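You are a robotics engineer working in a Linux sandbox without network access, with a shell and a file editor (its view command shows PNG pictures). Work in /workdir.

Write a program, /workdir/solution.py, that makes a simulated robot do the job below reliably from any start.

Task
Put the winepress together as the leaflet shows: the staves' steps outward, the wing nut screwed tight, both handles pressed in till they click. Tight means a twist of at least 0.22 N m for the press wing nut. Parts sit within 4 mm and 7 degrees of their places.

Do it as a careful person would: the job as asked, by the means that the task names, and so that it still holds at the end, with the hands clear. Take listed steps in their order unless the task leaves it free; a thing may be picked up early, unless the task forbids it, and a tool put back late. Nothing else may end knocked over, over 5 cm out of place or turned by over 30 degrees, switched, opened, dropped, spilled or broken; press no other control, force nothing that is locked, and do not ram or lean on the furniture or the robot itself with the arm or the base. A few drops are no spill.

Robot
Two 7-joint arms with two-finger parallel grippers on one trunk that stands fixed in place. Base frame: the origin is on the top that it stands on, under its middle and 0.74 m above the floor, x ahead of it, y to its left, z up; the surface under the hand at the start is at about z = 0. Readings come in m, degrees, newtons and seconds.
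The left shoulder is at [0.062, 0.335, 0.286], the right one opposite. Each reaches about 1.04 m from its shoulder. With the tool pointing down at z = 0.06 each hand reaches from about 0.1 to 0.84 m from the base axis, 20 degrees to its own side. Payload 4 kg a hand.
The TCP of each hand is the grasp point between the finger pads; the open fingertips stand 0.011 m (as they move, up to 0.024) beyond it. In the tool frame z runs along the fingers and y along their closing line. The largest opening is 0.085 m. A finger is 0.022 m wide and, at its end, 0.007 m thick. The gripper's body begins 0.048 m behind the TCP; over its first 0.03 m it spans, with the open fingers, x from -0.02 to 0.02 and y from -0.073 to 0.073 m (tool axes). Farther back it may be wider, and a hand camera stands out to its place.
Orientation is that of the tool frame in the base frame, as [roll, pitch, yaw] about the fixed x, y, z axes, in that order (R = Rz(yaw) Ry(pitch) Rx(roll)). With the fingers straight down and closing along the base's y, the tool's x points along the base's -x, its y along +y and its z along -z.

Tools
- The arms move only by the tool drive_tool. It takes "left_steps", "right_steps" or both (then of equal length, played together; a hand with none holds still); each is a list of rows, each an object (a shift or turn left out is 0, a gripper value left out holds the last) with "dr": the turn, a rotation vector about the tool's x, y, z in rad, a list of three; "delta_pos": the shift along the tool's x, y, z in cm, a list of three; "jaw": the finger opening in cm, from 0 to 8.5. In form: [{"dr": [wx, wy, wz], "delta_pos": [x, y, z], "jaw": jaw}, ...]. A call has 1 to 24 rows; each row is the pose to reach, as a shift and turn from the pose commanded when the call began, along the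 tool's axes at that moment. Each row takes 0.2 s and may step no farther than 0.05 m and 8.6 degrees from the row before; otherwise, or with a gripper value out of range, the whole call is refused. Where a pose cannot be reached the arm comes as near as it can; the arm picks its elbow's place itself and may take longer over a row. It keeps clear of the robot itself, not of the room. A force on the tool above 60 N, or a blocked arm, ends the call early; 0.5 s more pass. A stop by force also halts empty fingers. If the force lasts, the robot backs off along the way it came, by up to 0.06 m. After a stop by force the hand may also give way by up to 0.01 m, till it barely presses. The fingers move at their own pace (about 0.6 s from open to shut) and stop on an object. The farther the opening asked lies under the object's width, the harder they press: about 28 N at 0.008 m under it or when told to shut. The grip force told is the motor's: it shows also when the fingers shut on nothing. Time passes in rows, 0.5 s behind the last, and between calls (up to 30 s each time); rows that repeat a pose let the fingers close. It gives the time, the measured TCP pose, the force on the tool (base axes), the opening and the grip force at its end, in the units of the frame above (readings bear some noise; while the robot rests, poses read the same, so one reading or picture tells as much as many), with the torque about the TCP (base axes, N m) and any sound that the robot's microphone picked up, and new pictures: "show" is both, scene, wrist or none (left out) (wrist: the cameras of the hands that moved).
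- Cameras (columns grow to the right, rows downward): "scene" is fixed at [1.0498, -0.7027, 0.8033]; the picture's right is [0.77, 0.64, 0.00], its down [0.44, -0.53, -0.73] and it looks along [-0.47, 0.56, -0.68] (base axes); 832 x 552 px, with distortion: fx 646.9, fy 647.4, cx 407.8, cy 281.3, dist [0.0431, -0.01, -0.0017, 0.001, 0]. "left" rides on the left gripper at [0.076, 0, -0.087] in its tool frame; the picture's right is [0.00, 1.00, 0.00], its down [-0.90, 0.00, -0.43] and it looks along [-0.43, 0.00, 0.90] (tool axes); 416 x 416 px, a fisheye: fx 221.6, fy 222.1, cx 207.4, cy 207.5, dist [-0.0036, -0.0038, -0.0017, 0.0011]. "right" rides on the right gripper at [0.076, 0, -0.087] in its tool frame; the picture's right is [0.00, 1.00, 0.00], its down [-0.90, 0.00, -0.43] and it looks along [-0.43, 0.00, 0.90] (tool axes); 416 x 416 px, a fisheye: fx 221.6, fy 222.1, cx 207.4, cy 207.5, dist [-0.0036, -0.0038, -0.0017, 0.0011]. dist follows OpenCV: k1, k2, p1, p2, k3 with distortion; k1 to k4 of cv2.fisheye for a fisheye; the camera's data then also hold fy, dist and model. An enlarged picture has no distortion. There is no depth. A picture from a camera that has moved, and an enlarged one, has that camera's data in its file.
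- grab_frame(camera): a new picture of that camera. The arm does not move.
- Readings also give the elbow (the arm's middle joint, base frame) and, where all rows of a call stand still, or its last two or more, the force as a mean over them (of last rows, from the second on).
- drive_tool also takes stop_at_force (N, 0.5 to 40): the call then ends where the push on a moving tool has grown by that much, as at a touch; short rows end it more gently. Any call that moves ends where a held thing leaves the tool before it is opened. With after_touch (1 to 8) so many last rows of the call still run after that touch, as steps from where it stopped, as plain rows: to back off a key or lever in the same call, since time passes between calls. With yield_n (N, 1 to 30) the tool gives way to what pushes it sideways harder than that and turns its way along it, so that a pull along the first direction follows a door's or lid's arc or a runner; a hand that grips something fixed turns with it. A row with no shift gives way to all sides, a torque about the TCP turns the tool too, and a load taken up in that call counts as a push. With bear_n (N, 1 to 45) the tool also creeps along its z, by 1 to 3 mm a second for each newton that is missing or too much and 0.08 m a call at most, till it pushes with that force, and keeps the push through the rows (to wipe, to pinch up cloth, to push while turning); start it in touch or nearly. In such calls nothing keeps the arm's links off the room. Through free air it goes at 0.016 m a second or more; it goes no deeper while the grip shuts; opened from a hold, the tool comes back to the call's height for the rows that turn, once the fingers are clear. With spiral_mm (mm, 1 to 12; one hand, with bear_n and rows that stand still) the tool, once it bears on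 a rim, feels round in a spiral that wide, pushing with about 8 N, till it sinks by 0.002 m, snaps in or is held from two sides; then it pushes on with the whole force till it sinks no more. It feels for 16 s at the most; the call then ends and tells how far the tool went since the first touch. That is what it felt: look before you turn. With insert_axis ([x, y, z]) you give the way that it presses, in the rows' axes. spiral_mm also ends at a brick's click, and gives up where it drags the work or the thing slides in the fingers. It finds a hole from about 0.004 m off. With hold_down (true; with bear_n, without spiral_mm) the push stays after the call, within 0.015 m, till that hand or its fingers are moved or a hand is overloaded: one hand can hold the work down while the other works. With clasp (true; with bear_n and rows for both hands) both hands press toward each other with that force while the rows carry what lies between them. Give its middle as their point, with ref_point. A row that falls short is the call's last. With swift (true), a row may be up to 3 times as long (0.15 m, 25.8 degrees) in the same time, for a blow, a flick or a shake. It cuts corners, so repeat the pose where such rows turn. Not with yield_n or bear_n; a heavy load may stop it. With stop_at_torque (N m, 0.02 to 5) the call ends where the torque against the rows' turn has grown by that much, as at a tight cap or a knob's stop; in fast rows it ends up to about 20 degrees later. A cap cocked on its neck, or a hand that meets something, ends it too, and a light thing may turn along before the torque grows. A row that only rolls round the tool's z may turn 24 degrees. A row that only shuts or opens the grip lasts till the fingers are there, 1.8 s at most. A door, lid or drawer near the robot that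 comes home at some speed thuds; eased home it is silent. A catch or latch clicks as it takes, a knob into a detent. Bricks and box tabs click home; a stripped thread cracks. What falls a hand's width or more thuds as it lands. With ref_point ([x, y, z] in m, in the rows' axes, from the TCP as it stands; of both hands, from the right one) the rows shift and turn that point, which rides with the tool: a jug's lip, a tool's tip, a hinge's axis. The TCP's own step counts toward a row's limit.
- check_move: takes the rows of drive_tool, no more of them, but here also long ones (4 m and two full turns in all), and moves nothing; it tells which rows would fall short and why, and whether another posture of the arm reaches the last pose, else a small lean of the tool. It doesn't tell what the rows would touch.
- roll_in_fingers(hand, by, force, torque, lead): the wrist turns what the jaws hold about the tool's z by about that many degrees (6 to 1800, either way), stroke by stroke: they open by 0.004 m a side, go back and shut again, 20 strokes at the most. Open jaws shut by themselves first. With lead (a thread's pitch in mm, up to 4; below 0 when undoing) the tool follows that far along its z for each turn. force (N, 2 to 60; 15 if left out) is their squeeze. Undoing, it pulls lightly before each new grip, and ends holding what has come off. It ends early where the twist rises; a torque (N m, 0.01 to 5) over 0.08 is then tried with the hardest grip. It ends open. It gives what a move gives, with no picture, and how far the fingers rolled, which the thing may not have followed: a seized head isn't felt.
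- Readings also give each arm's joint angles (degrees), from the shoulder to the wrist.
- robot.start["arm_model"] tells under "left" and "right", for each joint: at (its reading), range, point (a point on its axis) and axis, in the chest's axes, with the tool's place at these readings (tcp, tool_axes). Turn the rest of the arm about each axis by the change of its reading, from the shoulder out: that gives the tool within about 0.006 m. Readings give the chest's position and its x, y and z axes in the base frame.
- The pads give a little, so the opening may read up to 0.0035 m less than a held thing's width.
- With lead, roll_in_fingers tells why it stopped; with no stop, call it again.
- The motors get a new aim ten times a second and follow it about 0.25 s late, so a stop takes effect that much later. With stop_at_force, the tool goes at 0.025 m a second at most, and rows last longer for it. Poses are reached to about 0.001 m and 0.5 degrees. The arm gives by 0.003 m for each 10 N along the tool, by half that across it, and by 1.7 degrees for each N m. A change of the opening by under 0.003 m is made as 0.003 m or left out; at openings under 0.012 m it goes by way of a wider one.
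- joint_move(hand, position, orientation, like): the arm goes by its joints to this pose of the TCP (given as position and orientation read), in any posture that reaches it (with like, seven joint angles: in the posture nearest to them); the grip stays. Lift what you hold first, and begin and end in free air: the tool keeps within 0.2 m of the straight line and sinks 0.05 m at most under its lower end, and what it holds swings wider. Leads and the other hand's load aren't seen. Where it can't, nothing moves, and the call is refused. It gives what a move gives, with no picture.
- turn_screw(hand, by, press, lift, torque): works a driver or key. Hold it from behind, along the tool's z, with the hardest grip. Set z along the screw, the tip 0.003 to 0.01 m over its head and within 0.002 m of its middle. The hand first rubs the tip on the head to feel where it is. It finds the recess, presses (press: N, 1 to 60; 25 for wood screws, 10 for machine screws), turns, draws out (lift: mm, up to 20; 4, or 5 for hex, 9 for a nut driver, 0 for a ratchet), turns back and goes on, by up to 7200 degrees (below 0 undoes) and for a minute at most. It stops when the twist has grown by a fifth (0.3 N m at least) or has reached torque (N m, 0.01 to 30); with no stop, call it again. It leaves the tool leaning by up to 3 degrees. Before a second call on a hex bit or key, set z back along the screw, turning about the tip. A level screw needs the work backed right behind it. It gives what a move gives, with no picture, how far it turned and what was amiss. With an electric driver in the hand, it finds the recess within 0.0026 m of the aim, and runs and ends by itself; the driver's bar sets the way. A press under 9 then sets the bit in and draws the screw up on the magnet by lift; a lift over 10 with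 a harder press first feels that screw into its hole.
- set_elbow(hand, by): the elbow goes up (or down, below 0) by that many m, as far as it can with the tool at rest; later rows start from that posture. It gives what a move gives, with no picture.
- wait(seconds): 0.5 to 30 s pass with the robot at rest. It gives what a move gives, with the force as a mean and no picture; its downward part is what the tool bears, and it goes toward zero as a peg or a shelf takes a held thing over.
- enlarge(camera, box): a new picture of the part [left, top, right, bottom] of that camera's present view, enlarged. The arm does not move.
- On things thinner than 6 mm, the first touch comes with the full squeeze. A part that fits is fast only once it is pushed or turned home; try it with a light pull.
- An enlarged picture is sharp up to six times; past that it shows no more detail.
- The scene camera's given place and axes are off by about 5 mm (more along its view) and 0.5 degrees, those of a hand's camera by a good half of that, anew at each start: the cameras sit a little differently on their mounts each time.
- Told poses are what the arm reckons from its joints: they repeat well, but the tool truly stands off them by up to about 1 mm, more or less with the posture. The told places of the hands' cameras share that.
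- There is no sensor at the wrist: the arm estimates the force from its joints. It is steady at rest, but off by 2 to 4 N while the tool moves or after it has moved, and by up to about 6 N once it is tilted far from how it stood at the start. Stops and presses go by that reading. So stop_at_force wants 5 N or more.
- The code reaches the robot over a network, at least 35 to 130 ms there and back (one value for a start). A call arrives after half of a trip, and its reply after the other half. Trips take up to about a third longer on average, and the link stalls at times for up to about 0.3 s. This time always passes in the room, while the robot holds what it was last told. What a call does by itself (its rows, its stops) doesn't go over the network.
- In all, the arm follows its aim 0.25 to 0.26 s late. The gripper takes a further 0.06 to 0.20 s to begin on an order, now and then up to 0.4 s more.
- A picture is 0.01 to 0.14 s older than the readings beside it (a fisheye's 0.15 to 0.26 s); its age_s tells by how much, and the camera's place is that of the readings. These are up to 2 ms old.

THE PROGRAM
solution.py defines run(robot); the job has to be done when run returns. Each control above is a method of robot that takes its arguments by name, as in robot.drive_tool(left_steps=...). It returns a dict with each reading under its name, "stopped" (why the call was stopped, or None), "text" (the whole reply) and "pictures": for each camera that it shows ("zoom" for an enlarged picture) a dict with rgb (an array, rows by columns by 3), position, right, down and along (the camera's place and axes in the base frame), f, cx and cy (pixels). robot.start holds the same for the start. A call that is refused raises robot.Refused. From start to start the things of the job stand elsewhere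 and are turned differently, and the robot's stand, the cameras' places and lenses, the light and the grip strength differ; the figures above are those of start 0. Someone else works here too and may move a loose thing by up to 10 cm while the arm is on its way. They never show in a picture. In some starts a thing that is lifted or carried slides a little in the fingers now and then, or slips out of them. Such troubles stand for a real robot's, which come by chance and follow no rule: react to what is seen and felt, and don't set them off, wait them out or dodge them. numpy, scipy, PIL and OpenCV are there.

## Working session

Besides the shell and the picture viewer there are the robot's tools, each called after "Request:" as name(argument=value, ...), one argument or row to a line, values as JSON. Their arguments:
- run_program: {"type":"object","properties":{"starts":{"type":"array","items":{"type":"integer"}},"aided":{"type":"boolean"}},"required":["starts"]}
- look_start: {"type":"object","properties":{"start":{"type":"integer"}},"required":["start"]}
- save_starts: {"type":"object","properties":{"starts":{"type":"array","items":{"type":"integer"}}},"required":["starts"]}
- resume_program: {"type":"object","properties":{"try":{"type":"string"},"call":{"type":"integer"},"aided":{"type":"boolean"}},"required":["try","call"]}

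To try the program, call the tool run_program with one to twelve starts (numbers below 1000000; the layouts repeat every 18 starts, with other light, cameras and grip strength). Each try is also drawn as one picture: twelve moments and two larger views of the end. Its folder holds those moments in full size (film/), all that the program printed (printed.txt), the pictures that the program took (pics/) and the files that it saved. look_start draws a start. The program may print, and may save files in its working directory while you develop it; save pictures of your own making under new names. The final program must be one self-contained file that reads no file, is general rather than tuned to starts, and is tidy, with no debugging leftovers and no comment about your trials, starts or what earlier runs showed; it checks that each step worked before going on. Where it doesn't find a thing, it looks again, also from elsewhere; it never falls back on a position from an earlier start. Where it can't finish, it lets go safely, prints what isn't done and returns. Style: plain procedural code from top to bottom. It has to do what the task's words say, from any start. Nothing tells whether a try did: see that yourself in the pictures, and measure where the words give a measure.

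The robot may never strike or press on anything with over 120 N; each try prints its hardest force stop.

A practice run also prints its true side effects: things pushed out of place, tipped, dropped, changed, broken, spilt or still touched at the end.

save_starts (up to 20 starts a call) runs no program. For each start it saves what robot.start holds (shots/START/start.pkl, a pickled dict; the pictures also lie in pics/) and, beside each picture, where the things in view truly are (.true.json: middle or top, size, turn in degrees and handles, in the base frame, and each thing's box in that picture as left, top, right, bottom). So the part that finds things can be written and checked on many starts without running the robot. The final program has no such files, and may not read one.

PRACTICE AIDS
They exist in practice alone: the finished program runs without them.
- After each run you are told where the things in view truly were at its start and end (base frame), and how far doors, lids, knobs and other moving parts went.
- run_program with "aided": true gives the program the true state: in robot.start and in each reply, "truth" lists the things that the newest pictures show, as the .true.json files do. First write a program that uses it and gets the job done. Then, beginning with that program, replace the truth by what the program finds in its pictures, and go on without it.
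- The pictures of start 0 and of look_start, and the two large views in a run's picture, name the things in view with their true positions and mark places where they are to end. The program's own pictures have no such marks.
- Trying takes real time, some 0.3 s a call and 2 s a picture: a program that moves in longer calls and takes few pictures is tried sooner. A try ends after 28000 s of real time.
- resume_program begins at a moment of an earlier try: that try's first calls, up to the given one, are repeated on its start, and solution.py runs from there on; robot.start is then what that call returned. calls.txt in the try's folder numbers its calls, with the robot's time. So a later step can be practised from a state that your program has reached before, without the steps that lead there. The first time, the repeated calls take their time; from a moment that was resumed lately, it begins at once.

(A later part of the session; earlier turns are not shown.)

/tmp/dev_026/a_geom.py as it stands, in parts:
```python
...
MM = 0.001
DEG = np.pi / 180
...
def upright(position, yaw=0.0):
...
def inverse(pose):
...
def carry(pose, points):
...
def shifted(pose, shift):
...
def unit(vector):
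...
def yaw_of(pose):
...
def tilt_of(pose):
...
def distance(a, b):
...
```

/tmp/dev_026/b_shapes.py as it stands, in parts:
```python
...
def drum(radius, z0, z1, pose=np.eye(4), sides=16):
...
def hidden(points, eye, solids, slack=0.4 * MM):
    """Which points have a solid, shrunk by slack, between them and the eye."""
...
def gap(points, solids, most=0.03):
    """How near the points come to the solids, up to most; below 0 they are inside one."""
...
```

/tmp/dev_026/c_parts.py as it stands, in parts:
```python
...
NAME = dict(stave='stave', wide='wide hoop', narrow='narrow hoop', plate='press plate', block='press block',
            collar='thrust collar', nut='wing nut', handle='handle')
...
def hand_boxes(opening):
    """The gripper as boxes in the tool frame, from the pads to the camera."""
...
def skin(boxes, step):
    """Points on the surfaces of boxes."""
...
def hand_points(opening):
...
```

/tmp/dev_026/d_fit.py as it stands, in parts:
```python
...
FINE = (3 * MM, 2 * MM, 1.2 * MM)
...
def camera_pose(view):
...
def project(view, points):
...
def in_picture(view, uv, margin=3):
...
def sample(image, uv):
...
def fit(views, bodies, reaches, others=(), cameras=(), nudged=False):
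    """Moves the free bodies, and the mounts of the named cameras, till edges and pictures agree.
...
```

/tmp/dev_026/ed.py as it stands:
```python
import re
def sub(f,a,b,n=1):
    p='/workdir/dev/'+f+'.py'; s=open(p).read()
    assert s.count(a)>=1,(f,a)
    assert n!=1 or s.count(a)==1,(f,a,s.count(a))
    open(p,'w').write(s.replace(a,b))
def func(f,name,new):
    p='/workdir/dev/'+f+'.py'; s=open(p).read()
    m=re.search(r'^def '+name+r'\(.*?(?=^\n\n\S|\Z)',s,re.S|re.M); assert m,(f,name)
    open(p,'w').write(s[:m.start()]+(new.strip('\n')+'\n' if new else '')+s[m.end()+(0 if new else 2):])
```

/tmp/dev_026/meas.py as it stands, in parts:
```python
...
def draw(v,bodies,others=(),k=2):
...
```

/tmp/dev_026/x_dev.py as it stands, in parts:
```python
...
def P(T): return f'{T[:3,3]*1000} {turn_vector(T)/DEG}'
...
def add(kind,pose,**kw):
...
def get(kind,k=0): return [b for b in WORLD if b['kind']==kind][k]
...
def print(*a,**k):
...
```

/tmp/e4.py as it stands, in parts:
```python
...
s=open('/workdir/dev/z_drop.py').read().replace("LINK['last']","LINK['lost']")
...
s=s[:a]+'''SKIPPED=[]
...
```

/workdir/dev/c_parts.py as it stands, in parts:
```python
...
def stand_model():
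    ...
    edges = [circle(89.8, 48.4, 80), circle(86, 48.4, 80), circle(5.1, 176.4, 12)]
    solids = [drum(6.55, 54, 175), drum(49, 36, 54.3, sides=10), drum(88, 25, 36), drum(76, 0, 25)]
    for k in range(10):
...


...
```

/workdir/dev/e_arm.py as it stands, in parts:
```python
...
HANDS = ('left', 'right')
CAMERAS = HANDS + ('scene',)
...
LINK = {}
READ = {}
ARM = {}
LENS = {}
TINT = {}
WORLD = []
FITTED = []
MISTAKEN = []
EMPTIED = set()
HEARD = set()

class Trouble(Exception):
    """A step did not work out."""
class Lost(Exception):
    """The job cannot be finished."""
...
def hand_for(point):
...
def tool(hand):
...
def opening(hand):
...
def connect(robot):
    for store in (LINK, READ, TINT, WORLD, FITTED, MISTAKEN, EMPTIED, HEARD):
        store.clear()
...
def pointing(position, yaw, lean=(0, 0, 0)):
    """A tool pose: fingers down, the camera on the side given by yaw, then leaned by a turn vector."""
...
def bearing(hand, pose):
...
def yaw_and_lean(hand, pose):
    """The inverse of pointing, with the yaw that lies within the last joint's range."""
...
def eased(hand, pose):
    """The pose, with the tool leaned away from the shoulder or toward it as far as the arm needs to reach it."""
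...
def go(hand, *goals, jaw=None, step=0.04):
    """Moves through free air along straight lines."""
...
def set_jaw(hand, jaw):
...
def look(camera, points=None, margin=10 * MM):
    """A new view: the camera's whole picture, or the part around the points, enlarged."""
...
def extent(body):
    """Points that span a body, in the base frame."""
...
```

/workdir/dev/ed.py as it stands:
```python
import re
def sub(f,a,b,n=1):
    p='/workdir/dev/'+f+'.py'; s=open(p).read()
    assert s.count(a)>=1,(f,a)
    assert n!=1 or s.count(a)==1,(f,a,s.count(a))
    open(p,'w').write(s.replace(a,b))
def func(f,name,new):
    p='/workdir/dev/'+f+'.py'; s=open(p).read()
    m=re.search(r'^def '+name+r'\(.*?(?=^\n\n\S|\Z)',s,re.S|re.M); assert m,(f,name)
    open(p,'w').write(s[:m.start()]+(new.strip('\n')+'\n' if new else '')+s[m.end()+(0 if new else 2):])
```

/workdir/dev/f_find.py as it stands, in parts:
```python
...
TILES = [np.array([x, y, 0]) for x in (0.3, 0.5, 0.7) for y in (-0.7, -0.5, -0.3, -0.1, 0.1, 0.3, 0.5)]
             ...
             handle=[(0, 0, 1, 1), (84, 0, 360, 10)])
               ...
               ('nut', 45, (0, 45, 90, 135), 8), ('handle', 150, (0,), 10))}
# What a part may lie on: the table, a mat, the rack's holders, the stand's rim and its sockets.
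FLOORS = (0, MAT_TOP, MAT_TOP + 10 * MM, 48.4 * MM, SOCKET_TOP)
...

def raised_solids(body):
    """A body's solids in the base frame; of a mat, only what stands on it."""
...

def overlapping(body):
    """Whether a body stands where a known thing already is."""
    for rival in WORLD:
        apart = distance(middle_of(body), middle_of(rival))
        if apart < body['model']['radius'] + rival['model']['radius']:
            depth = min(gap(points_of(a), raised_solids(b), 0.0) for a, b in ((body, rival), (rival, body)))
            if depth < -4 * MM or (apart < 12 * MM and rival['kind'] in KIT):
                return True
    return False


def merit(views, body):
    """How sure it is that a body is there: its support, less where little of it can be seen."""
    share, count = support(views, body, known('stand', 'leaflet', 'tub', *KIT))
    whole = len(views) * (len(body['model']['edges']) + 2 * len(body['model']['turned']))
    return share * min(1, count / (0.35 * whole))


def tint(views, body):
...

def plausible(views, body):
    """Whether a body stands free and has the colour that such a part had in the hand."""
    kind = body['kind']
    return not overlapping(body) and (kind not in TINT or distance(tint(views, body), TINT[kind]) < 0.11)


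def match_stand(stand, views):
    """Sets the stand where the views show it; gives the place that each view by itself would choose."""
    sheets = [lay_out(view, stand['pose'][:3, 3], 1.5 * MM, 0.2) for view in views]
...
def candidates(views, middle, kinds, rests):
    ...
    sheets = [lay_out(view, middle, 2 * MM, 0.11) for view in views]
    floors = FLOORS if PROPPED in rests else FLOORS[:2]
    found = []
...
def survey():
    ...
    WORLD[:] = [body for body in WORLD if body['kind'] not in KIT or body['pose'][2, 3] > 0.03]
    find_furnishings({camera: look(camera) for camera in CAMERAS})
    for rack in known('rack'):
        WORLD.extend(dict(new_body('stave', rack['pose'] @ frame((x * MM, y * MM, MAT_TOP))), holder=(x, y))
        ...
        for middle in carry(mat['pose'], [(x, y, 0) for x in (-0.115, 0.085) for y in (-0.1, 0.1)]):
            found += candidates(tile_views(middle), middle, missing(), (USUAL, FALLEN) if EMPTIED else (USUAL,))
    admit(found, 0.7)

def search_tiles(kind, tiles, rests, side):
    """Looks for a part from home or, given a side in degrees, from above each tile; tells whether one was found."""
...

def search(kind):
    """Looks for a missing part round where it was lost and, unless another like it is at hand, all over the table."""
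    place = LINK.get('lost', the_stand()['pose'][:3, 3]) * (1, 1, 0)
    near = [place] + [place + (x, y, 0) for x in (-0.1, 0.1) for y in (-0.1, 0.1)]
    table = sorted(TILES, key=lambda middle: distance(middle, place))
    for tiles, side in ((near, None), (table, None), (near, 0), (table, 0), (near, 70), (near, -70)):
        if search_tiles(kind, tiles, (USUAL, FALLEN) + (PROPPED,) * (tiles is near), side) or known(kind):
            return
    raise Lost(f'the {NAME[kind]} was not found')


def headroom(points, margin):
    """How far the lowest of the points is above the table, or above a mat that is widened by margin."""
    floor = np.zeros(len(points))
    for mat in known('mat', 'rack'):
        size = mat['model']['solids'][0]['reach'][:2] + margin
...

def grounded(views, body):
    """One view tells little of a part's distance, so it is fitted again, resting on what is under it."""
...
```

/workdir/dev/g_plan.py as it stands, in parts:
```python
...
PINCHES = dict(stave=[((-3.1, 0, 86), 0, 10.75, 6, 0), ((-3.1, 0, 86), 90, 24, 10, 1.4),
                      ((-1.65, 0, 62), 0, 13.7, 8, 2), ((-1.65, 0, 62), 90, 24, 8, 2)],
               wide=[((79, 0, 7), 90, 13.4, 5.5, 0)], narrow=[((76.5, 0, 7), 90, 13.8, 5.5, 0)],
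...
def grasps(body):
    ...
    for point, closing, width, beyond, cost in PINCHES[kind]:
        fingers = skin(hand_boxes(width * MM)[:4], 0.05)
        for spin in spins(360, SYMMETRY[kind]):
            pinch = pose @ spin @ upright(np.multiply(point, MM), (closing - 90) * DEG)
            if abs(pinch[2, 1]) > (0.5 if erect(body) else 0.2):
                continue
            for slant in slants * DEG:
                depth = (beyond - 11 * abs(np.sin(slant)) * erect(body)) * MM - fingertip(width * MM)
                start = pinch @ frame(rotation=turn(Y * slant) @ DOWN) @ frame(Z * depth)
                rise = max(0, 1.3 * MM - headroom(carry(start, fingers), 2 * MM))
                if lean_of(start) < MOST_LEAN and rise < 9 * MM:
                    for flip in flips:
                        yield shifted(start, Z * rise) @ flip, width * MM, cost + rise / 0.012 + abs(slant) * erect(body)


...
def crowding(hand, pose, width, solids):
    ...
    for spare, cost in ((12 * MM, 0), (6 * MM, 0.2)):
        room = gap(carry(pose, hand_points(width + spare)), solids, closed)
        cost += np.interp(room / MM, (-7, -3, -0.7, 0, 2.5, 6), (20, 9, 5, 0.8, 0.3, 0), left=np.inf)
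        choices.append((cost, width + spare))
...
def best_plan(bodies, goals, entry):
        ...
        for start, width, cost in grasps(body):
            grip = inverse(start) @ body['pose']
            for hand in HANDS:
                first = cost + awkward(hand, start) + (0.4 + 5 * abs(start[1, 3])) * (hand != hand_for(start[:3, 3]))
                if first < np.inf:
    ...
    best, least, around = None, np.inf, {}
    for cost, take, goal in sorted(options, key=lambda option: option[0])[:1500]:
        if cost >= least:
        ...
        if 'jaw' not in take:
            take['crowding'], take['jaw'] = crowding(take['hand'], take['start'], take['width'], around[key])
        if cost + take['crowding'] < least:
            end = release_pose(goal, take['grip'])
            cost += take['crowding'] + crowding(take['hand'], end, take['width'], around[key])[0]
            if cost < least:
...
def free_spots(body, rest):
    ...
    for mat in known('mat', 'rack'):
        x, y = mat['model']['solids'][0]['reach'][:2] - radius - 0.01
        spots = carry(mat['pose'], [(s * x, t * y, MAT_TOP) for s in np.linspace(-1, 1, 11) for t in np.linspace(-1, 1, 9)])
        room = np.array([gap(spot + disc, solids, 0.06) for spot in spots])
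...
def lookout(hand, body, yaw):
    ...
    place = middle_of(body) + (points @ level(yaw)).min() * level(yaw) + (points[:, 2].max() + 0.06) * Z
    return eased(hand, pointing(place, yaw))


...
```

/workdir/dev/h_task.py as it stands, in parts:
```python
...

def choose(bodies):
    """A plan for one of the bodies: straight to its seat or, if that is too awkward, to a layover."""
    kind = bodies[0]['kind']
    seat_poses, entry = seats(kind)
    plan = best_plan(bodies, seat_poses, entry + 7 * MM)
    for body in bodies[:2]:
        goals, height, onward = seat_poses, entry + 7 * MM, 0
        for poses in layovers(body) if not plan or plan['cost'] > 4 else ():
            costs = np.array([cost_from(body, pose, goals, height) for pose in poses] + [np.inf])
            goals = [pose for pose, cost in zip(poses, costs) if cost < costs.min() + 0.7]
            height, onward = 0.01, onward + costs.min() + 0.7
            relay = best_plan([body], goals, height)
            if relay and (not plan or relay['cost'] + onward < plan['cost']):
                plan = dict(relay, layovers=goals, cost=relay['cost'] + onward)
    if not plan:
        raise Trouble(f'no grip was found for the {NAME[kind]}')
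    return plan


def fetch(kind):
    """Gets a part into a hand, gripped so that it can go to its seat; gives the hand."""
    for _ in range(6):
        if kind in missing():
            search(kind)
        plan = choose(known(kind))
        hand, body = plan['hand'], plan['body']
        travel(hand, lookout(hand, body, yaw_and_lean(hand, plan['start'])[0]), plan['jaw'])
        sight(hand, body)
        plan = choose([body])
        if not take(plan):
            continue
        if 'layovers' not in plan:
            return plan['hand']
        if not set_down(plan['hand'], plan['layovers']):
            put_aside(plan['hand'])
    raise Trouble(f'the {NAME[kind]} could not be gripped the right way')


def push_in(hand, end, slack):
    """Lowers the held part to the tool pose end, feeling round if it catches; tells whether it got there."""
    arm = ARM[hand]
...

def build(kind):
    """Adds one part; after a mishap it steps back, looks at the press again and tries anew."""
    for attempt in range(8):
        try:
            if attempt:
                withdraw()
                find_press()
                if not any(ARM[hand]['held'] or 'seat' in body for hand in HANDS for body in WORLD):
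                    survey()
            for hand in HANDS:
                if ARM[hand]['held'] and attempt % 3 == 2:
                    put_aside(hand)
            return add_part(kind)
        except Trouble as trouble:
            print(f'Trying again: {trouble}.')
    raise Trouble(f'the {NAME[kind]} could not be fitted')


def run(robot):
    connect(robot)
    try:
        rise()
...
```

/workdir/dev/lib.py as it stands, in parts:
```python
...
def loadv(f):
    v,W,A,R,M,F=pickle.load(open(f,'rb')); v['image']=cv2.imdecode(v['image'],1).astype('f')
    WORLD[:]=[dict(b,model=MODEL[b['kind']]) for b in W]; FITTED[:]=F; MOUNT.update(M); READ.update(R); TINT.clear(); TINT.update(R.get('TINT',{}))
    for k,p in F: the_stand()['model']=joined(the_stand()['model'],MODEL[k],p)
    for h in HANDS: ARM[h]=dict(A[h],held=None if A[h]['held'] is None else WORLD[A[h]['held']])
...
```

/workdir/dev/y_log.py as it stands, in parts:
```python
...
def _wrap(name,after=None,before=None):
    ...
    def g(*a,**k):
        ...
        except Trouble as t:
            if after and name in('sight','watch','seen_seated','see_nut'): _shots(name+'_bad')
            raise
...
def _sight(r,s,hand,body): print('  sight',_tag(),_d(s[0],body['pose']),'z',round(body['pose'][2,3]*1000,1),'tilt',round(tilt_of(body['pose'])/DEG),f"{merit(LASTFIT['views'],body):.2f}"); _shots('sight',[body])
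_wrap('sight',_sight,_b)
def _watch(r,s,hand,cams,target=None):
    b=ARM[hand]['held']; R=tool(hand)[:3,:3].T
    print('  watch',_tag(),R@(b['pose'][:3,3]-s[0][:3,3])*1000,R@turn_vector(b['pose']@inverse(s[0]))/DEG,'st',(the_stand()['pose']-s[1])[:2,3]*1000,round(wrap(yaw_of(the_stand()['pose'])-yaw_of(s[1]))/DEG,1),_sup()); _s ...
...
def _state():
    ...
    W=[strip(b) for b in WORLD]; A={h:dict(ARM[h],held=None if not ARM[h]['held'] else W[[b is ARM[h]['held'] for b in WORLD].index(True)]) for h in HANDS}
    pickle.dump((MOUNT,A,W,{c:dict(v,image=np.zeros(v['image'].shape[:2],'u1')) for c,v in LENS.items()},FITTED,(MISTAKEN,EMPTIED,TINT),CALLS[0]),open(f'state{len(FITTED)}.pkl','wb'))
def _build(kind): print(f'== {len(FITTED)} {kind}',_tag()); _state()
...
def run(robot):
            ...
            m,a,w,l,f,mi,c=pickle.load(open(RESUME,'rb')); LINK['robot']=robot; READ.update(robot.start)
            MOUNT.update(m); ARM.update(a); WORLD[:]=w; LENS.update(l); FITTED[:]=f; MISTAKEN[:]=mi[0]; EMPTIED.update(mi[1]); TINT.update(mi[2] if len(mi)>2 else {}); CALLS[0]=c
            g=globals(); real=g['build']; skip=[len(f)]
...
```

View /workdir/pics/m.png

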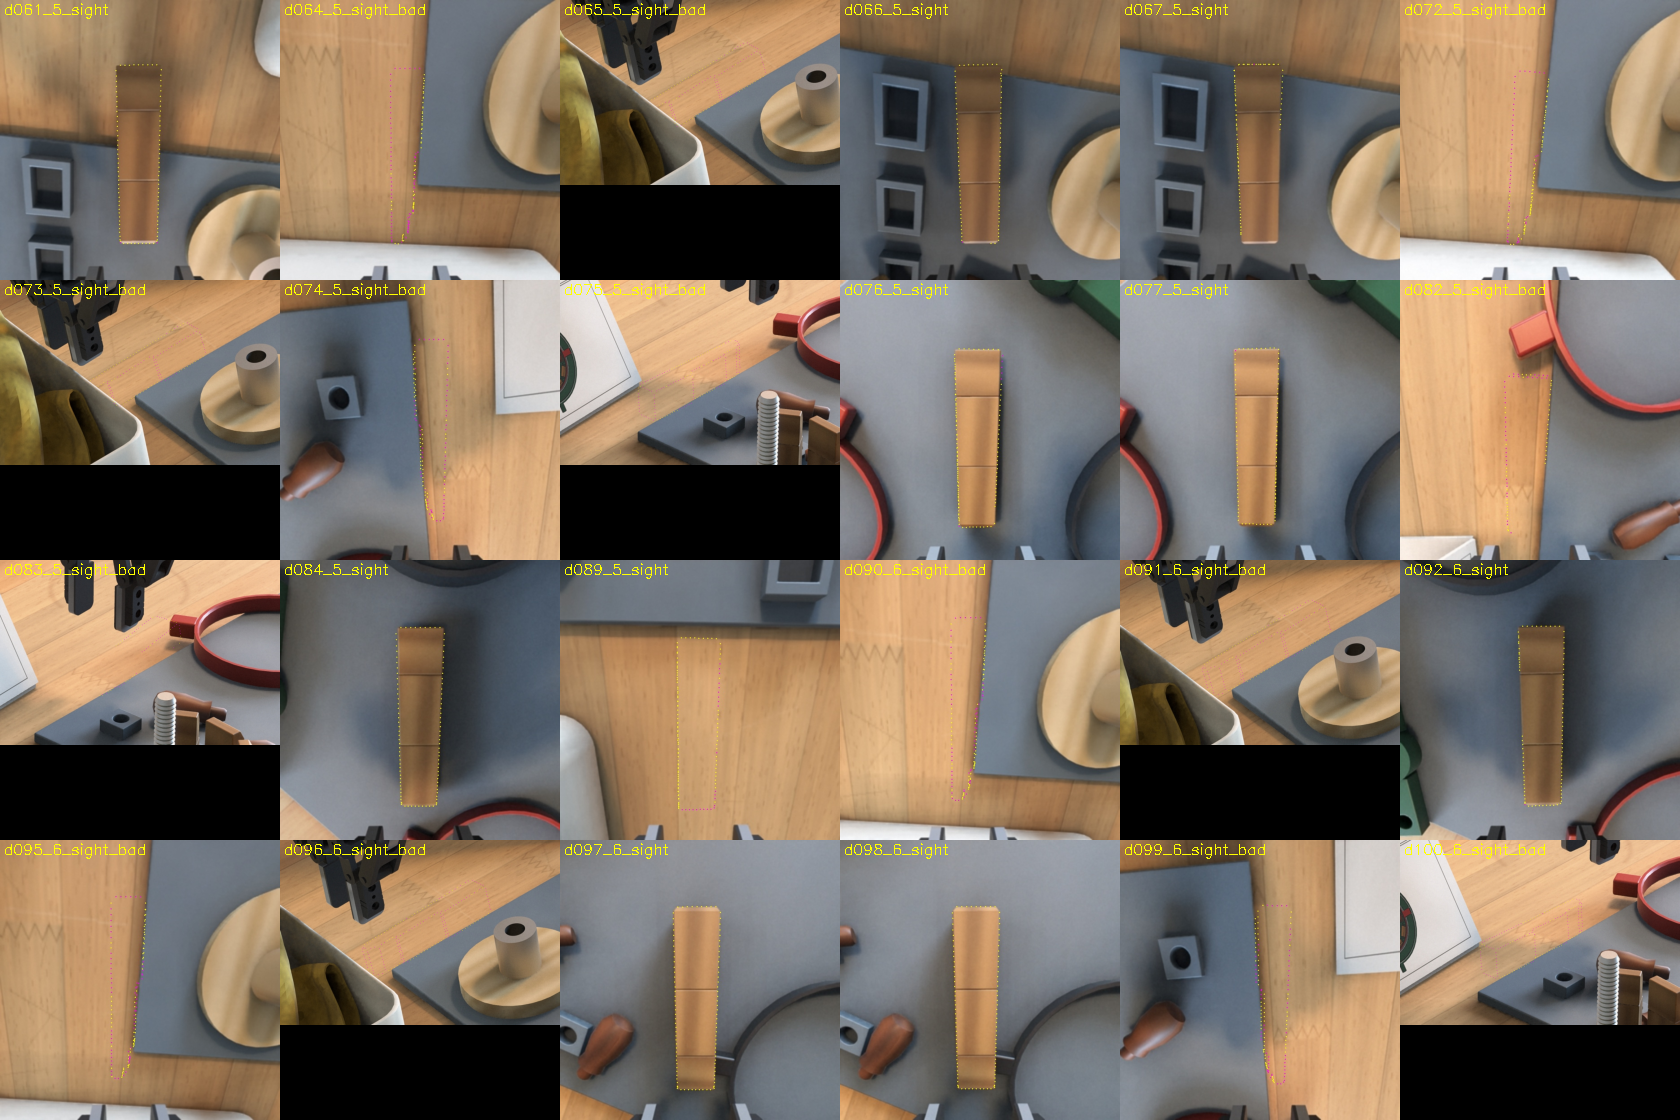

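```bash
cd /workdir/runs; grep -B3 "passed its limit" 027_start9/log.txt | grep -v "^Trying" | sed -E 's/\[[0-9]+s (#[0-9]+) [0-9]+r\]/\1/; s/stopped in row.*//; s/ +/ /g' | cut -c1-150; sed -n '/^== 10 /,/^== 12 /p' 027_start8/log.txt | sed -E 's/\[[0-9]+s (#[0-9]+) [0-9]+r\]/\1/; s/ +/ /g' | grep -E "seat|push|DROP" | cut -c1-150; cat > /tmp/t5.py <<'E'
exec(open('/workdir/dev/lib.py').read())
import glob
fs=sorted(glob.glob('/workdir/runs/027_start8/v*_11_find_press*'))[:3]
vs=[justv(f) for f in fs[:2]]+[loadv(fs[2])]
st=the_stand(); t=dict(st,freedom=FLAT); fit(vs,[t],FINE,all_but(st),nudged=True); print(t['support'],P(t['pose']),[(b['kind'],np.round(middle_of(b)*1000)) for b in known('stave','wide')])
cv2.imwrite('/workdir/pics/m.png',np.hstack([cv2.resize(draw(v,[t],all_but(st),1.3),(500,500)) for v in vs]))
E
python3 /tmp/t5.py
```

```text
 #1167 lower l [ 553.9 -199.2 54.1] F [-0.8 -1.7 1.8] Tz 0.01 o 0.014 
 watch #1175 [ 3.19 2.66 -18.39] [-2.06 15.57 -0.03] st [0. 0.] 0.0 stave=0.95/210
 #1177 lower l [625.8 194.8 69.2] F [-1. 0.6 6.3] Tz -0.08 o 0.014 
 #1185 go l [ 581. -132.5 93.4] F [ 0.4 -4. 2.5] Tz 0.08 o 0.0168 stops so far: 1, the hardest at 60 N 
--
world #1530 stave(265,263,92;-0,138|0.78) {'stave': 1}
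world #1540 stave(265,263,92;-0,138|0.78) stave(640,-30,10;117,91|0.91) {}
 #1541 go l [591. -20.3 411.5] F [-1.5 -1.6 1.1] Tz 0.0 o 0.0365 stops so far: 1, the hardest at 60 N
 #1542 go l [594.7 -27.2 124.9] F [-0.8 -0.2 2.3] Tz -0.15 o 0.0372 stops so far: 2, the hardest at 60 N 
--
world #1606 stave(265,263,92;-0,138|0.78) {'stave': 1}
world #1616 stave(265,263,92;-0,138|0.78) stave(641,-29,9;121,92|0.86) {}
 #1617 go l [590.6 -19.6 409.7] F [-2.7 -1.8 0.3] Tz -0.04 o 0.036 stops so far: 2, the hardest at 60 N
 #1618 go l [594.9 -24.7 124. ] F [1.3 2.9 1.2] Tz -0.08 o 0.0425 stops so far: 3, the hardest at 60 N 
DROP 10 wide #1630 [598.83 126.48 152.36] low 145 r 130
 push #1679 True [ 0.27 -0.21 0.26] F [-3.1 1.3 4.9] o 0.014 q [ 66 52 51 83 -42 65 -17]
 seat #1683 True [-0.43 0.22 0.47] [-0.11 0.13 -0.73] st [-0.37 0.09] wide=0.89/427 stand=0.91/1646
DROP 11 narrow #1694 [397.89 320.62 48.47] low 41 r 360
 push #1744 True [ 0.36 -0.78 0.03] F [-1.7 1.4 4. ] o 0.014 q [ 35 41 -6 78 6 61 127]
 seat #1748 False [-1.4 -3.38 -0.43] [-2.24 -1.56 -1.24] st [-0.37 -0.14] narrow=0.41/314 stand=0.58/1502
0.8634832803697029 [565.82   1.07  -0.  ] [ 0.    0.   10.67] []
```

View /workdir/pics/m.png

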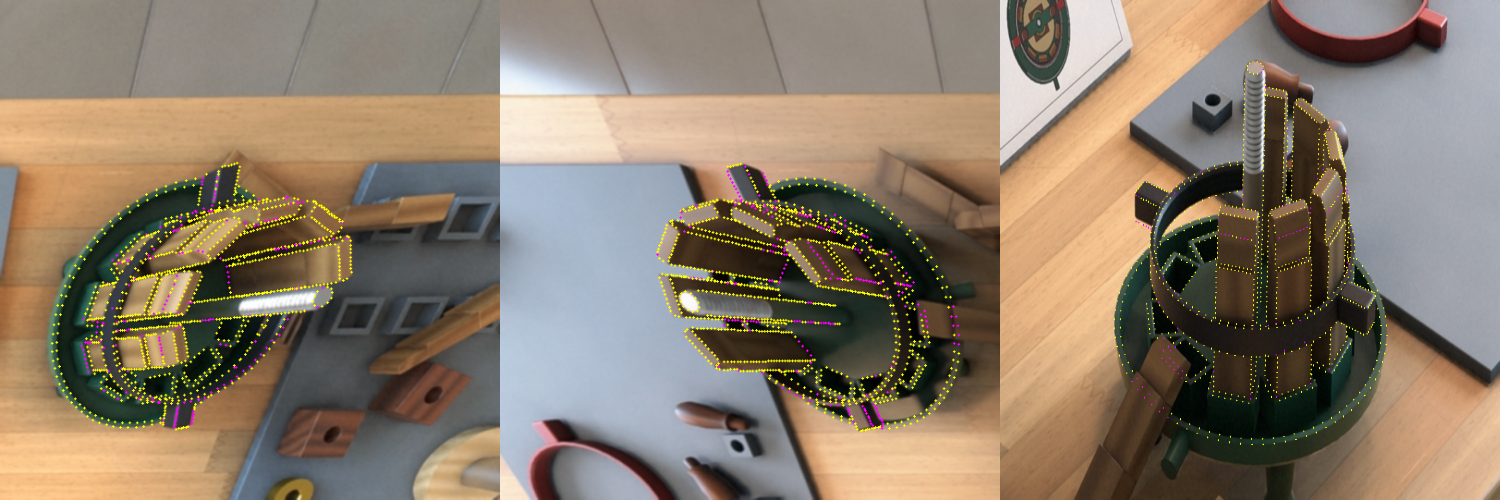

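```bash
cd /workdir; cat > /tmp/t6.py <<'E'
exec(open('/workdir/dev/lib.py').read())
import glob
def colours(view, body):
    inner = [solid['middle'] + 0.6 * solid['reach'][:, None] * solid['normals'] for solid in body['model']['solids']]
    points = carry(body['pose'], np.vstack(inner))
    solids = [solid for rival in all_but(body) for solid in raised_solids(rival)]
    uv = project(view, points)
    seen = in_picture(view, uv) & ~hidden(points, camera_pose(view)[:3, 3], view['solids'] + solids)
    return sample(view['image'], uv[None])[0] + 10, seen
for d in (1,6,8,9):
    fs=sorted(glob.glob(f'/workdir/runs/027_start{d}/v*.pkl'))
    sv=[f for f in fs if '_survey_' in f]; ref=[justv(f) for f in sv[:3]]; seenp=[]; out=[]
    for i in range(3,len(sv),3):
        now=[justv(f) for f in sv[i:i+3]]
        nxt=[f for f in fs if f>sv[i+2] and '_sight_' in f]
        if not nxt: break
        loadv(nxt[0])
        for b in known('stave','block'):
            if 'merit' not in b or erect(b) or any(distance(middle_of(b),p)<.012 for p in seenp): continue
            seenp.append(middle_of(b)); r=[]
            for a,c in zip(ref,now):
                (x,s),(y,t)=colours(a,b),colours(c,b); s&=t
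                if s.sum()>8: r.append(int(100*np.median(np.abs(np.log(x/y)).max(1)[s])))
            out.append(f"{np.round(middle_of(b)*1000).astype(int).tolist()}{r}".replace(' ',''))
    print(d,*out)
E
python3 /tmp/t6.py
```

```text
1 [517,-154,14][43,43,28] [504,-471,24][] [580,-123,10][51,26,33] [524,-170,18][] [388,-249,22][5,13,1] [569,-496,17][12,3] [388,-318,22][1,9,1] [534,-259,13][] [387,-380,22][7,1] [387,206,21][2,7,0] [385,182,17][2,6,0] [387,-337,21][2,7,1] [388,-299,22][] [507,-136,14][] [494,-188,18][45,45,46] [580,361,17][] [591,381,14][] [546,-495,7][16,2] [387,-367,21][5,2] [387,-221,22][8,9,16] [309,-484,65][5,0] [591,-238,36][18,55,56]
6 [384,183,15][7,4,1] [674,-120,8][28,39,23] [573,-218,25][54,39,38] [384,203,15][] [579,-440,21][51,54] [511,236,16][49,21,32] [571,-495,3][4,6] [507,-212,31][] [504,-471,26][]
8 [511,-440,16][68,59] [339,-409,21][8,1] [508,-419,19][] [339,-312,21][5,11,0] [329,-131,13][4,10,1] [340,-430,22][] [328,-109,13][6,1,1] [518,-396,16][65,44] [329,-143,13][3,10,1] [335,277,16][4,10,1] [514,-373,18][] [339,197,22][8,7,1] [532,321,16][51,35] [522,-497,7][2,6] [335,260,16][1,7,1] [522,303,18][] [334,138,14][6,0,1] [335,242,16][] [523,336,17][] [521,224,18][46,22,27] [333,-303,15][2,14,6] [334,158,15][2,9,0] [519,201,15][] [516,208,26][67,26,42] [540,306,15][] [425,-278,20][47,51,147] [472,127,17][41,29] [327,-189,12][5,7,9] [329,-233,14][3,15,11]
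9 [481,-371,17][50,36] [559,-236,20][46,56,62] [386,-361,18][2,12,1] [565,-269,24][] [554,-248,23][57,51] [500,-383,19][] [629,-148,13][27,60,125] [386,-344,18][4,6] [386,-400,18][6,2] [507,-555,13][6,1] [385,-385,18][] [386,129,21][6,7,1] [265,263,92][7,1] [557,-278,26][29,50,44] [655,-212,14][54,43,66] [619,183,16][45,34,34] [521,83,16][45,34,46] [613,154,17][54,41,115] [567,-194,17][19,53] [622,182,41][48,99,134] [385,-416,17][1,1] [386,-330,19][1,4,1] [641,-29,9][33,29,57]
```

```bash
cd /workdir; cat > /tmp/e5.py <<'E'
exec(open('/workdir/dev/ed.py').read())
sub('c_parts',", drum(88, 25, 36), drum(76, 0, 25)]",", drum(88, 25, 36)]")
sub('e_arm',"TINT = {}\n","TINT = {}\nUNTOUCHED = {}\n")
sub('e_arm',"MISTAKEN = []\n","MISTAKEN = []\nBOTCHED = []\n")
sub('e_arm',"(LINK, READ, TINT, WORLD, FITTED, MISTAKEN,","(LINK, READ, TINT, UNTOUCHED, WORLD, FITTED, MISTAKEN, BOTCHED,")
sub('f_find',"# What a part may lie on:","""# Turns about a part's own x and z, in degrees, after which it looks much the same.
TWINS = dict(stave=[(flip, roll) for flip in (0, 180) for roll in (0, 90, 180, 270)], handle=[(0, 0), (180, 0)])
# What a part may lie on:""")
sub('f_find',"def raised_solids(body):",'''def inner_points(body):
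    return carry(body['pose'], np.vstack([solid['middle'] + share * solid['reach'][:, None] * solid['normals']
                                          for solid in body['model']['solids'] for share in (0.3, 0.7)]))


def raised_solids(body):''')
func('f_find','overlapping','''
def overlapping(body):
    """Whether a body stands where a known thing already is."""
    for rival in WORLD:
        apart = distance(middle_of(body), middle_of(rival))
        if apart < body['model']['radius'] + rival['model']['radius']:
            depth = min(gap(points_of(rival), raised_solids(body), 0.0),
                        gap(np.vstack([points_of(body), inner_points(body)]), raised_solids(rival), 0.0))
            if depth < -4 * MM or (apart < 12 * MM and rival['kind'] in KIT):
                return True
    return False


def askew(body):
    """Whether a part lies in none of its usual ways, or on top of something."""
    lean = min(abs(tilt_of(body['pose']) / DEG - rest[0]) for rest in USUAL[body['kind']])
    return lean > 8 or headroom(points_of(body), -2 * MM) > 6 * MM
''')
func('f_find','tint','''
def colours(views, body):
    """The colours that each view shows at a body's inner points; not a number where something is in the way."""
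    points, found = inner_points(body), []
    solids = [solid for rival in all_but(body) for solid in raised_solids(rival)]
    for view in views:
        uv = project(view, points)
        seen = in_picture(view, uv) & ~hidden(points, camera_pose(view)[:3, 3], view['solids'] + solids)
        found.append(np.where(seen[:, None], sample(view['image'], uv[None])[0] + 10, np.nan))
    return np.reshape(found, (-1, 3))


def tint(views, body):
    """The shares of red, green and blue that the views show on a body."""
    found = np.vstack([colours(views, body), np.ones(3)])
    return np.nanmedian(found / found.sum(1, keepdims=True), 0)


def novelty(views, body):
    """How much a body's place looks different from what the same cameras showed before anything was touched."""
    views = [view for view in views if np.allclose(view['told'][:3, 3], UNTOUCHED[view['camera']]['told'][:3, 3], atol=0.01)]
    change = np.abs(np.log(colours(views, body) / colours([UNTOUCHED[view['camera']] for view in views], body)))
    return np.nanmedian(np.r_[change.max(1), 1.0])
''')
func('f_find','plausible','''
def plausible(views, body):
    """Whether a body stands free, has the colour that such a part had in the hand and, if it fell, is new there."""
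    kind = body['kind']
    if overlapping(body) or (kind in TINT and distance(tint(views, body), TINT[kind]) > 0.11):
        return False
    return 'lost' not in LINK or not askew(body) or novelty(views, body) > 0.16
''')
sub('f_find',"floors = FLOORS if PROPPED in rests else FLOORS[:2]","floors = FLOORS if FALLEN in rests else FLOORS[:2]")
sub('f_find',"""    find_furnishings({camera: look(camera) for camera in CAMERAS})
""","""    views = {camera: look(camera) for camera in CAMERAS}
    if not UNTOUCHED:
        UNTOUCHED.update(views)
    find_furnishings(views)
""")
sub('f_find',"(USUAL, FALLEN) if EMPTIED else (USUAL,))","[USUAL])")
sub('f_find',"def search_tiles(kind, tiles, rests, side):","def search_tiles(kind, tiles, side, rests):")
func('f_find','search','''
def search(kind):
    """Looks for a missing part round where it was lost and, unless another like it is at hand, all over the table."""
    place = LINK.get('lost', the_stand()['pose'][:3, 3]) * (1, 1, 0)
    near = [place] + [place + (x, y, 0) for x in (-0.1, 0.1) for y in (-0.1, 0.1)]
    table = sorted(TILES, key=lambda middle: distance(middle, place))
    flat, any_way = [USUAL, FALLEN], [USUAL, FALLEN, PROPPED]
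    if search_tiles(kind, near, None, flat) or search_tiles(kind, near, None, any_way) or known(kind):
        return
    for tiles, side, rests in ((table, None, flat), (near, 0, any_way), (table, 0, flat),
                               (near, 70, any_way), (near, -70, any_way), (table, None, any_way)):
        if search_tiles(kind, tiles, side, rests):
            return
    raise Lost(f'the {NAME[kind]} was not found')
''')
func('f_find','grounded','''
def grounded(view, body):
    """One view tells little of a part's distance, so it is fitted again, resting on what is under it."""
    pose, trials = body['pose'], []
    variants = [(pose, LOOSE * (1, 1, 0.05, 1, 1, 1), 0.0)]
    if tilt_of(pose) < 12 * DEG:
        variants.append((upright(pose[:3, 3], yaw_of(pose)), FLAT, 0.06))
    ray = middle_of(body) - camera_pose(view)[:3, 3]
    for pose, freedom, bonus in variants:
        over = headroom(carry(pose, body['model']['points']), -2 * MM)
        if abs(over) < 10 * MM:
            pose = shifted(pose, -over * ray / ray[2])
        trial = refit([view], body, [pose], freedom, FINE)
        find_lugs([view], trial)
        trials.append(dict(trial, merit=merit([view], trial), bonus=bonus - 0.15 * (abs(over) >= 10 * MM)))
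    return most_convincing(trials)
''')
func('f_find','sight','''
def confirm(body, best):
    """Notes a part's pose from the best fit to a close look, if that shows the part at all."""
    if best['merit'] < (0.62 if doubts(body) else 0.78):
        LINK['lost'] = middle_of(body)
        MISTAKEN.append((body['kind'], middle_of(body)))
        EMPTIED.add(body.get('holder'))
        raise Trouble(f'the {NAME[body["kind"]]} is not where it was seen')
    body['pose'] = best['pose']
    WORLD.append(body)


def sight(hand, body):
    """Mends the pose of a part that rests in a usual way, from a close look with the hand's camera."""
    view = look(hand, extent(body), 20 * MM)
    flips = (0, 180) if body['kind'] in ('stave', 'handle') else (0,)
    poses = [turned_about(middle_of(body), Z * (yaw + flip) * DEG, body['pose'])
             for yaw in range(-12, 13, 4) for flip in flips]
    poses = [body['pose']] + likeliest([view], body, poses, lattice(10 * MM * X, 10 * MM * Y))
    forget(body)
    confirm(body, most_convincing([grounded(view, dict(body, pose=pose)) for pose in poses]))


def best_twin(views, body):
    """The best fit to the views near a body's pose, or near one that looks much the same."""
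    x, y, z = body['pose'][:3, :3].T
    shifts = np.vstack([lattice(20 * MM * z, 5 * MM * x) + k * 2.5 * MM * y for k in range(-2, 3)])
    middle, poses = middle_of(body), []
    for flip, roll in TWINS.get(body['kind'], [(0, 0)]):
        twin = turned_about(middle, x * flip * DEG, turned_about(middle, z * roll * DEG, body['pose']))
        leaned = [turned_about(middle, (a * x + b * y) * DEG, twin) for a in range(-8, 9, 4) for b in range(-8, 9, 4)]
        poses += likeliest(views, body, leaned, shifts)[:1]
    best = refit(views, body, [body['pose']] + poses, LOOSE * (1, 1, 1, 2, 2, 1))
    find_lugs(views, best)
    return dict(best, merit=merit(views, best), bonus=0)


def study(body):
    """Mends the pose of a part that lies askew, from close looks from three sides."""
    hand, views = hand_for(middle_of(body)), []
    for side in (-70, 0, 70):
        yaw = bearing(hand, pointing(middle_of(body), 0)) + side * DEG
        travel(hand, lookout(hand, body, yaw), 0.04)
        views.append(look(hand, extent(body), 30 * MM))
    forget(body)
    trials = [best_twin(views, body)]
    if trials[0]['merit'] < 0.85:
        found = candidates(views, middle_of(body) * (1, 1, 0), {body['kind']: 1}, [USUAL, FALLEN, PROPPED])
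        trials += [best_twin(views, rival) for rival in sorted(found, key=lambda b: -merit(views, b))[:2]]
    confirm(body, most_convincing(trials))
''')
sub('g_plan',"""((-1.65, 0, 62), 0, 13.7, 8, 2), ((-1.65, 0, 62), 90, 24, 8, 2)],""","""((-1.65, 0, 62), 0, 13.7, 8, 2), ((-1.65, 0, 62), 90, 24, 8, 2),
                      ((0, 0, 16), 0, 17, 8, 2.5), ((0, 0, 16), 90, 24, 8, 2.5)],""")
sub('g_plan',"""        fingers = skin(hand_boxes(width * MM)[:4], 0.05)
""","""        corners = skin(hand_boxes(width * MM) + hand_boxes((width + 12) * MM)[:4], 1.0)
""")
sub('g_plan',"""            if abs(pinch[2, 1]) > (0.5 if erect(body) else 0.2):
                continue
""","")
sub('g_plan',"""                rise = max(0, 1.3 * MM - headroom(carry(start, fingers), 2 * MM))
                if lean_of(start) < MOST_LEAN and rise < 9 * MM:
                    for flip in flips:
                        yield shifted(start, Z * rise) @ flip, width * MM, cost + rise / 0.012 + abs(slant) * erect(body)
""","""                for flip in flips if lean_of(start) < MOST_LEAN else ():
                    least = max(0, 1.3 * MM - headroom(carry(start @ flip, corners), 2 * MM))
                    for rise in np.arange(least, 9 * MM, 9 * MM if erect(body) else 4 * MM):
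                        yield shifted(start, Z * rise) @ flip, width * MM, cost + rise / 0.012 + abs(slant) * erect(body)
""")
sub('g_plan',"""        room = gap(carry(pose, hand_points(width + spare)), solids, closed)
""","""        cloud = carry(pose, hand_points(width + spare))
        room = gap(cloud + 0.02 * Z, solids, gap(cloud, solids, closed))
""")
sub('g_plan',"""            grip = inverse(start) @ body['pose']
""","""            grip = inverse(start) @ body['pose']
            cost += 3 * sum(distance(start[:3, 3], p[:3, 3]) < 0.015 and start[:3, 2] @ p[:3, 2] > 0.95 for p in BOTCHED)
""")
sub('g_plan',"""take['width'], around[key])
        if cost + take""","""take['width'], around[key])
            if gap(carry(take['grip'], take['body']['model']['points']), hand_boxes(take['width'])[10:]) < 0:
                take['crowding'] = np.inf
        if cost + take""")
sub('g_plan',"[:1500]:","[:4000]:")
sub('g_plan',"- radius - 0.01\n","- radius - 0.02\n")
sub('g_plan',"""    return eased(hand, pointing(place, yaw))
""","""    pose, solids = eased(hand, pointing(place, yaw)), obstacles(hand)
    while pose[2, 3] < 0.35 and not is_clear(hand, pose, hand_points(0.04), solids):
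        pose = raised(hand, pose, pose[2, 3] + 0.015)
    return pose
""")
func('h_task','take','''
def way_out(body):
    """The level shift that brings a part on the table out from under the stand's rim."""
    points = points_of(body) - the_stand()['pose'][:3, 3]
    nearest = min(points * (1, 1, 0) + X * (points[:, 2:] > 0.025), key=np.linalg.norm)
    return unit(nearest) * max(0, 0.095 - np.linalg.norm(nearest))


def take(plan):
    """Grips a part and lifts it; tells whether it sits well, and has put it back if it does not."""
    hand, body, start = plan['hand'], plan['body'], plan['start']
    arm, lay, name = ARM[hand], body['pose'], NAME[body['kind']]
    travel(hand, shifted(start, 0.025 * Z), plan['jaw'])
    if not lower(hand, start):
        start = shifted(start, Z * (tool(hand) - start)[2, 3])
        if distance(tool(hand)[:3, 3], plan['start'][:3, 3]) > 3 * MM:
            BOTCHED.append(plan['start'])
            raise Trouble(f'the fingers met something on their way to the {name}')
    set_jaw(hand, 0)
    if abs(opening(hand) - plan['width']) > 4 * MM:
        BOTCHED.append(plan['start'])
        set_jaw(hand, max(plan['jaw'], opening(hand) + 8 * MM))
        raise Trouble(f'the fingers missed the {name}')
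    arm.update(held=body, grip=inverse(start) @ lay, width=opening(hand))
    EMPTIED.add(body.pop('holder', None))
    out = way_out(body)
    if out.any():
        start, lay = shifted(start, out), shifted(lay, out)
        lower(hand, shifted(start, MM * Z))
    go(hand, shifted(arm['aim'], LIFT * Z), step=0.01)
    pinched = carry(inverse(arm['grip']), 0.018 * Z)
    if not watch(hand, (hand, 'scene')):
        MISTAKEN.append((body['kind'], middle_of(body) - LIFT * Z))
        lower(hand, start)
        let_go(hand, plan['jaw'])
        raise Trouble(f'the fingers hold something other than the {name}')
    sunk = (carry(tool(hand), 0.018 * Z) - carry(body['pose'], pinched))[2]
    if sunk > 5 * MM:
        lower(hand, shifted(start, (sunk - MM) * Z))
        if tool(hand)[2, 3] - start[2, 3] - sunk < 3 * MM:
            let_go(hand, plan['jaw'])
            body['pose'] = lay
            return False
        go(hand, shifted(start, (LIFT + sunk) * Z), step=0.01)
    return True
''')
func('h_task','choose','''
def choose(bodies):
    """A plan for one of the bodies: straight to its seat or, if that is too awkward, to a layover; or None."""
    seat_poses, entry = seats(bodies[0]['kind'])
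    plan = best_plan(bodies, seat_poses, entry + 7 * MM)
    for body in bodies[:2]:
        goals, height, onward = seat_poses, entry + 7 * MM, 0
        for poses in layovers(body) if not plan or plan['cost'] > 4 else ():
            costs = np.array([cost_from(body, pose, goals, height) for pose in poses] + [np.inf])
            goals = [pose for pose, cost in zip(poses, costs) if cost < costs.min() + 0.7]
            height, onward = 0.01, onward + costs.min() + 0.7
            relay = best_plan([body], goals, height)
            if relay and (not plan or relay['cost'] + onward < plan['cost']):
                plan = dict(relay, layovers=goals, cost=relay['cost'] + onward)
    return plan


def plan_take(kind):
    """Picks the next part of a kind, a stray one first if it is within easy reach, looks at it and plans its grip."""
    if kind in missing():
        search(kind)
    studied = [body for body in known(kind) if askew(body)]
    for body in studied:
        study(body)
    strays = [body for body in known(kind) if 'holder' not in body]
    plan = choose(strays) if strays else None
    if len(strays) < len(known(kind)) and (not plan or plan['cost'] > 15):
        plan = choose([body for body in known(kind) if 'holder' in body]) or plan
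    if plan and not any(plan['body'] is body for body in studied):
        hand, body = plan['hand'], plan['body']
        travel(hand, lookout(hand, body, yaw_and_lean(hand, plan['start'])[0]), plan['jaw'])
        sight(hand, body)
        plan = choose([body])
    if not plan:
        for body in strays:
            MISTAKEN.append((kind, middle_of(body)))
            forget(body)
        raise Trouble(f'no grip was found for the {NAME[kind]}')
    return plan
''')
func('h_task','fetch','''
def fetch(kind):
    """Gets a part into a hand, gripped so that it can go to its seat; gives the hand."""
    for _ in range(6):
        plan = plan_take(kind)
        if not take(plan):
            continue
        if 'layovers' not in plan:
            return plan['hand']
        if not set_down(plan['hand'], plan['layovers']):
            put_aside(plan['hand'])
    raise Trouble(f'the {NAME[kind]} could not be gripped the right way')
''')
func('h_task','build','''
def build(kind):
    """Adds one part; after a mishap it steps back, looks at the press again and tries anew."""
    MISTAKEN.clear()
    BOTCHED.clear()
    for attempt in range(12):
        try:
            if attempt:
                withdraw()
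                find_press()
            for hand in HANDS:
                if ARM[hand]['held'] and attempt % 3 == 2:
                    put_aside(hand)
            if attempt % 4 == 3 and not any(ARM[hand]['held'] or 'seat' in body for hand in HANDS for body in WORLD):
                withdraw()
                survey()
            return add_part(kind)
        except Trouble as trouble:
            print(f'Trying again: {trouble}.')
    raise Trouble(f'the {NAME[kind]} could not be fitted')
''')
sub('y_log',"(MISTAKEN,EMPTIED,TINT),CALLS[0])","(MISTAKEN,EMPTIED,TINT,UNTOUCHED),CALLS[0])")
sub('y_log',"TINT.update(mi[2] if len(mi)>2 else {});","TINT.update(mi[2]); UNTOUCHED.update(mi[3]);")
sub('y_log',"_wrap('sight',_sight,_b)","""_wrap('sight',_sight,_b)
def _study(r,s,body): print('  study',_tag(),middle_of(body)*1000,'up',body['pose'][2,:3],'low',round(points_of(body)[:,2].min()*1000,1),f"{merit(LASTFIT['views'],body):.2f}"); _shots('study',[body])
_wrap('study',_study)""")
sub('y_log',"in('sight','watch',","in('sight','study','watch',")
sub('lib',"TINT.update(R.get('TINT',{}))\n","TINT.update(R.get('TINT',{})); LINK.clear(); LINK.update({'lost':R['last']} if R.get('last') is not None else {})\n")
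E
python3 /tmp/e5.py; dev/mk final; cat /tmp/p1.py | head -30
```

```text
2080 lines
exec(open('/workdir/dev/lib.py').read())
def setup(k):
    cal,whole,tiles,sp=tiles_data(k); w,m=pickle.load(open(f'/workdir/dev/world{k}.pkl','rb')); FITTED.clear()
    WORLD[:]=[dict(b,model=MODEL[b['kind']]) for b in w if b['kind']!='stave']
    r=known('rack')[0]; WORLD.extend(new_body('stave', r['pose'] @ frame((x * MM, y * MM, MAT_TOP))) for x, y in HOLDERS)
    for h in HANDS: ARM[h].update(aim=home(h),held=None)
def desc(p):
    h=p['hand']; e=p['goal']@inverse(p['grip'])
    return f"{h[0]}{p['cost']:.1f}"+(f"/L{lean_of(p['start'])/DEG:.0f},{lean_of(e)/DEG:.0f}" if lean_of(p['start'])+lean_of(e)>.1 else '')+(f"/w{p['width']*1000:.0f}" if p['body']['kind']=='stave' and p['width']>.012 else '')+('R' if 'layovers' in p else '')+(f"/c{p['crowding']:.1f}" if p['crowding']>.5 else '')
if __name__=='__main__':
  for k in map(int,sys.argv[1:]):
    setup(k); t0=time.time(); out=[]
    for kind in ORDER:
        for n in range(3):
            try: p=choose(known(kind))
            except Trouble as t: out.append(str(t)); p=None; break
            out.append((kind[:2] if kind!='stave' else '')+':'*(kind!='stave')+desc(p)); p['body']['pose']=p['goal']
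            if 'layovers' not in p: break
        if not p: break
        st=the_stand(); place=inverse(st['pose'])@p['goal']
        if kind=='nut': place=upright(Z*NUT_SEAT,k*1.1)
        forget(p['body']); FITTED.append((kind,place)); st['model']=joined(st['model'],p['body']['model'],place)
    print(k,' '.join(out),round(time.time()-t0),flush=True)
```

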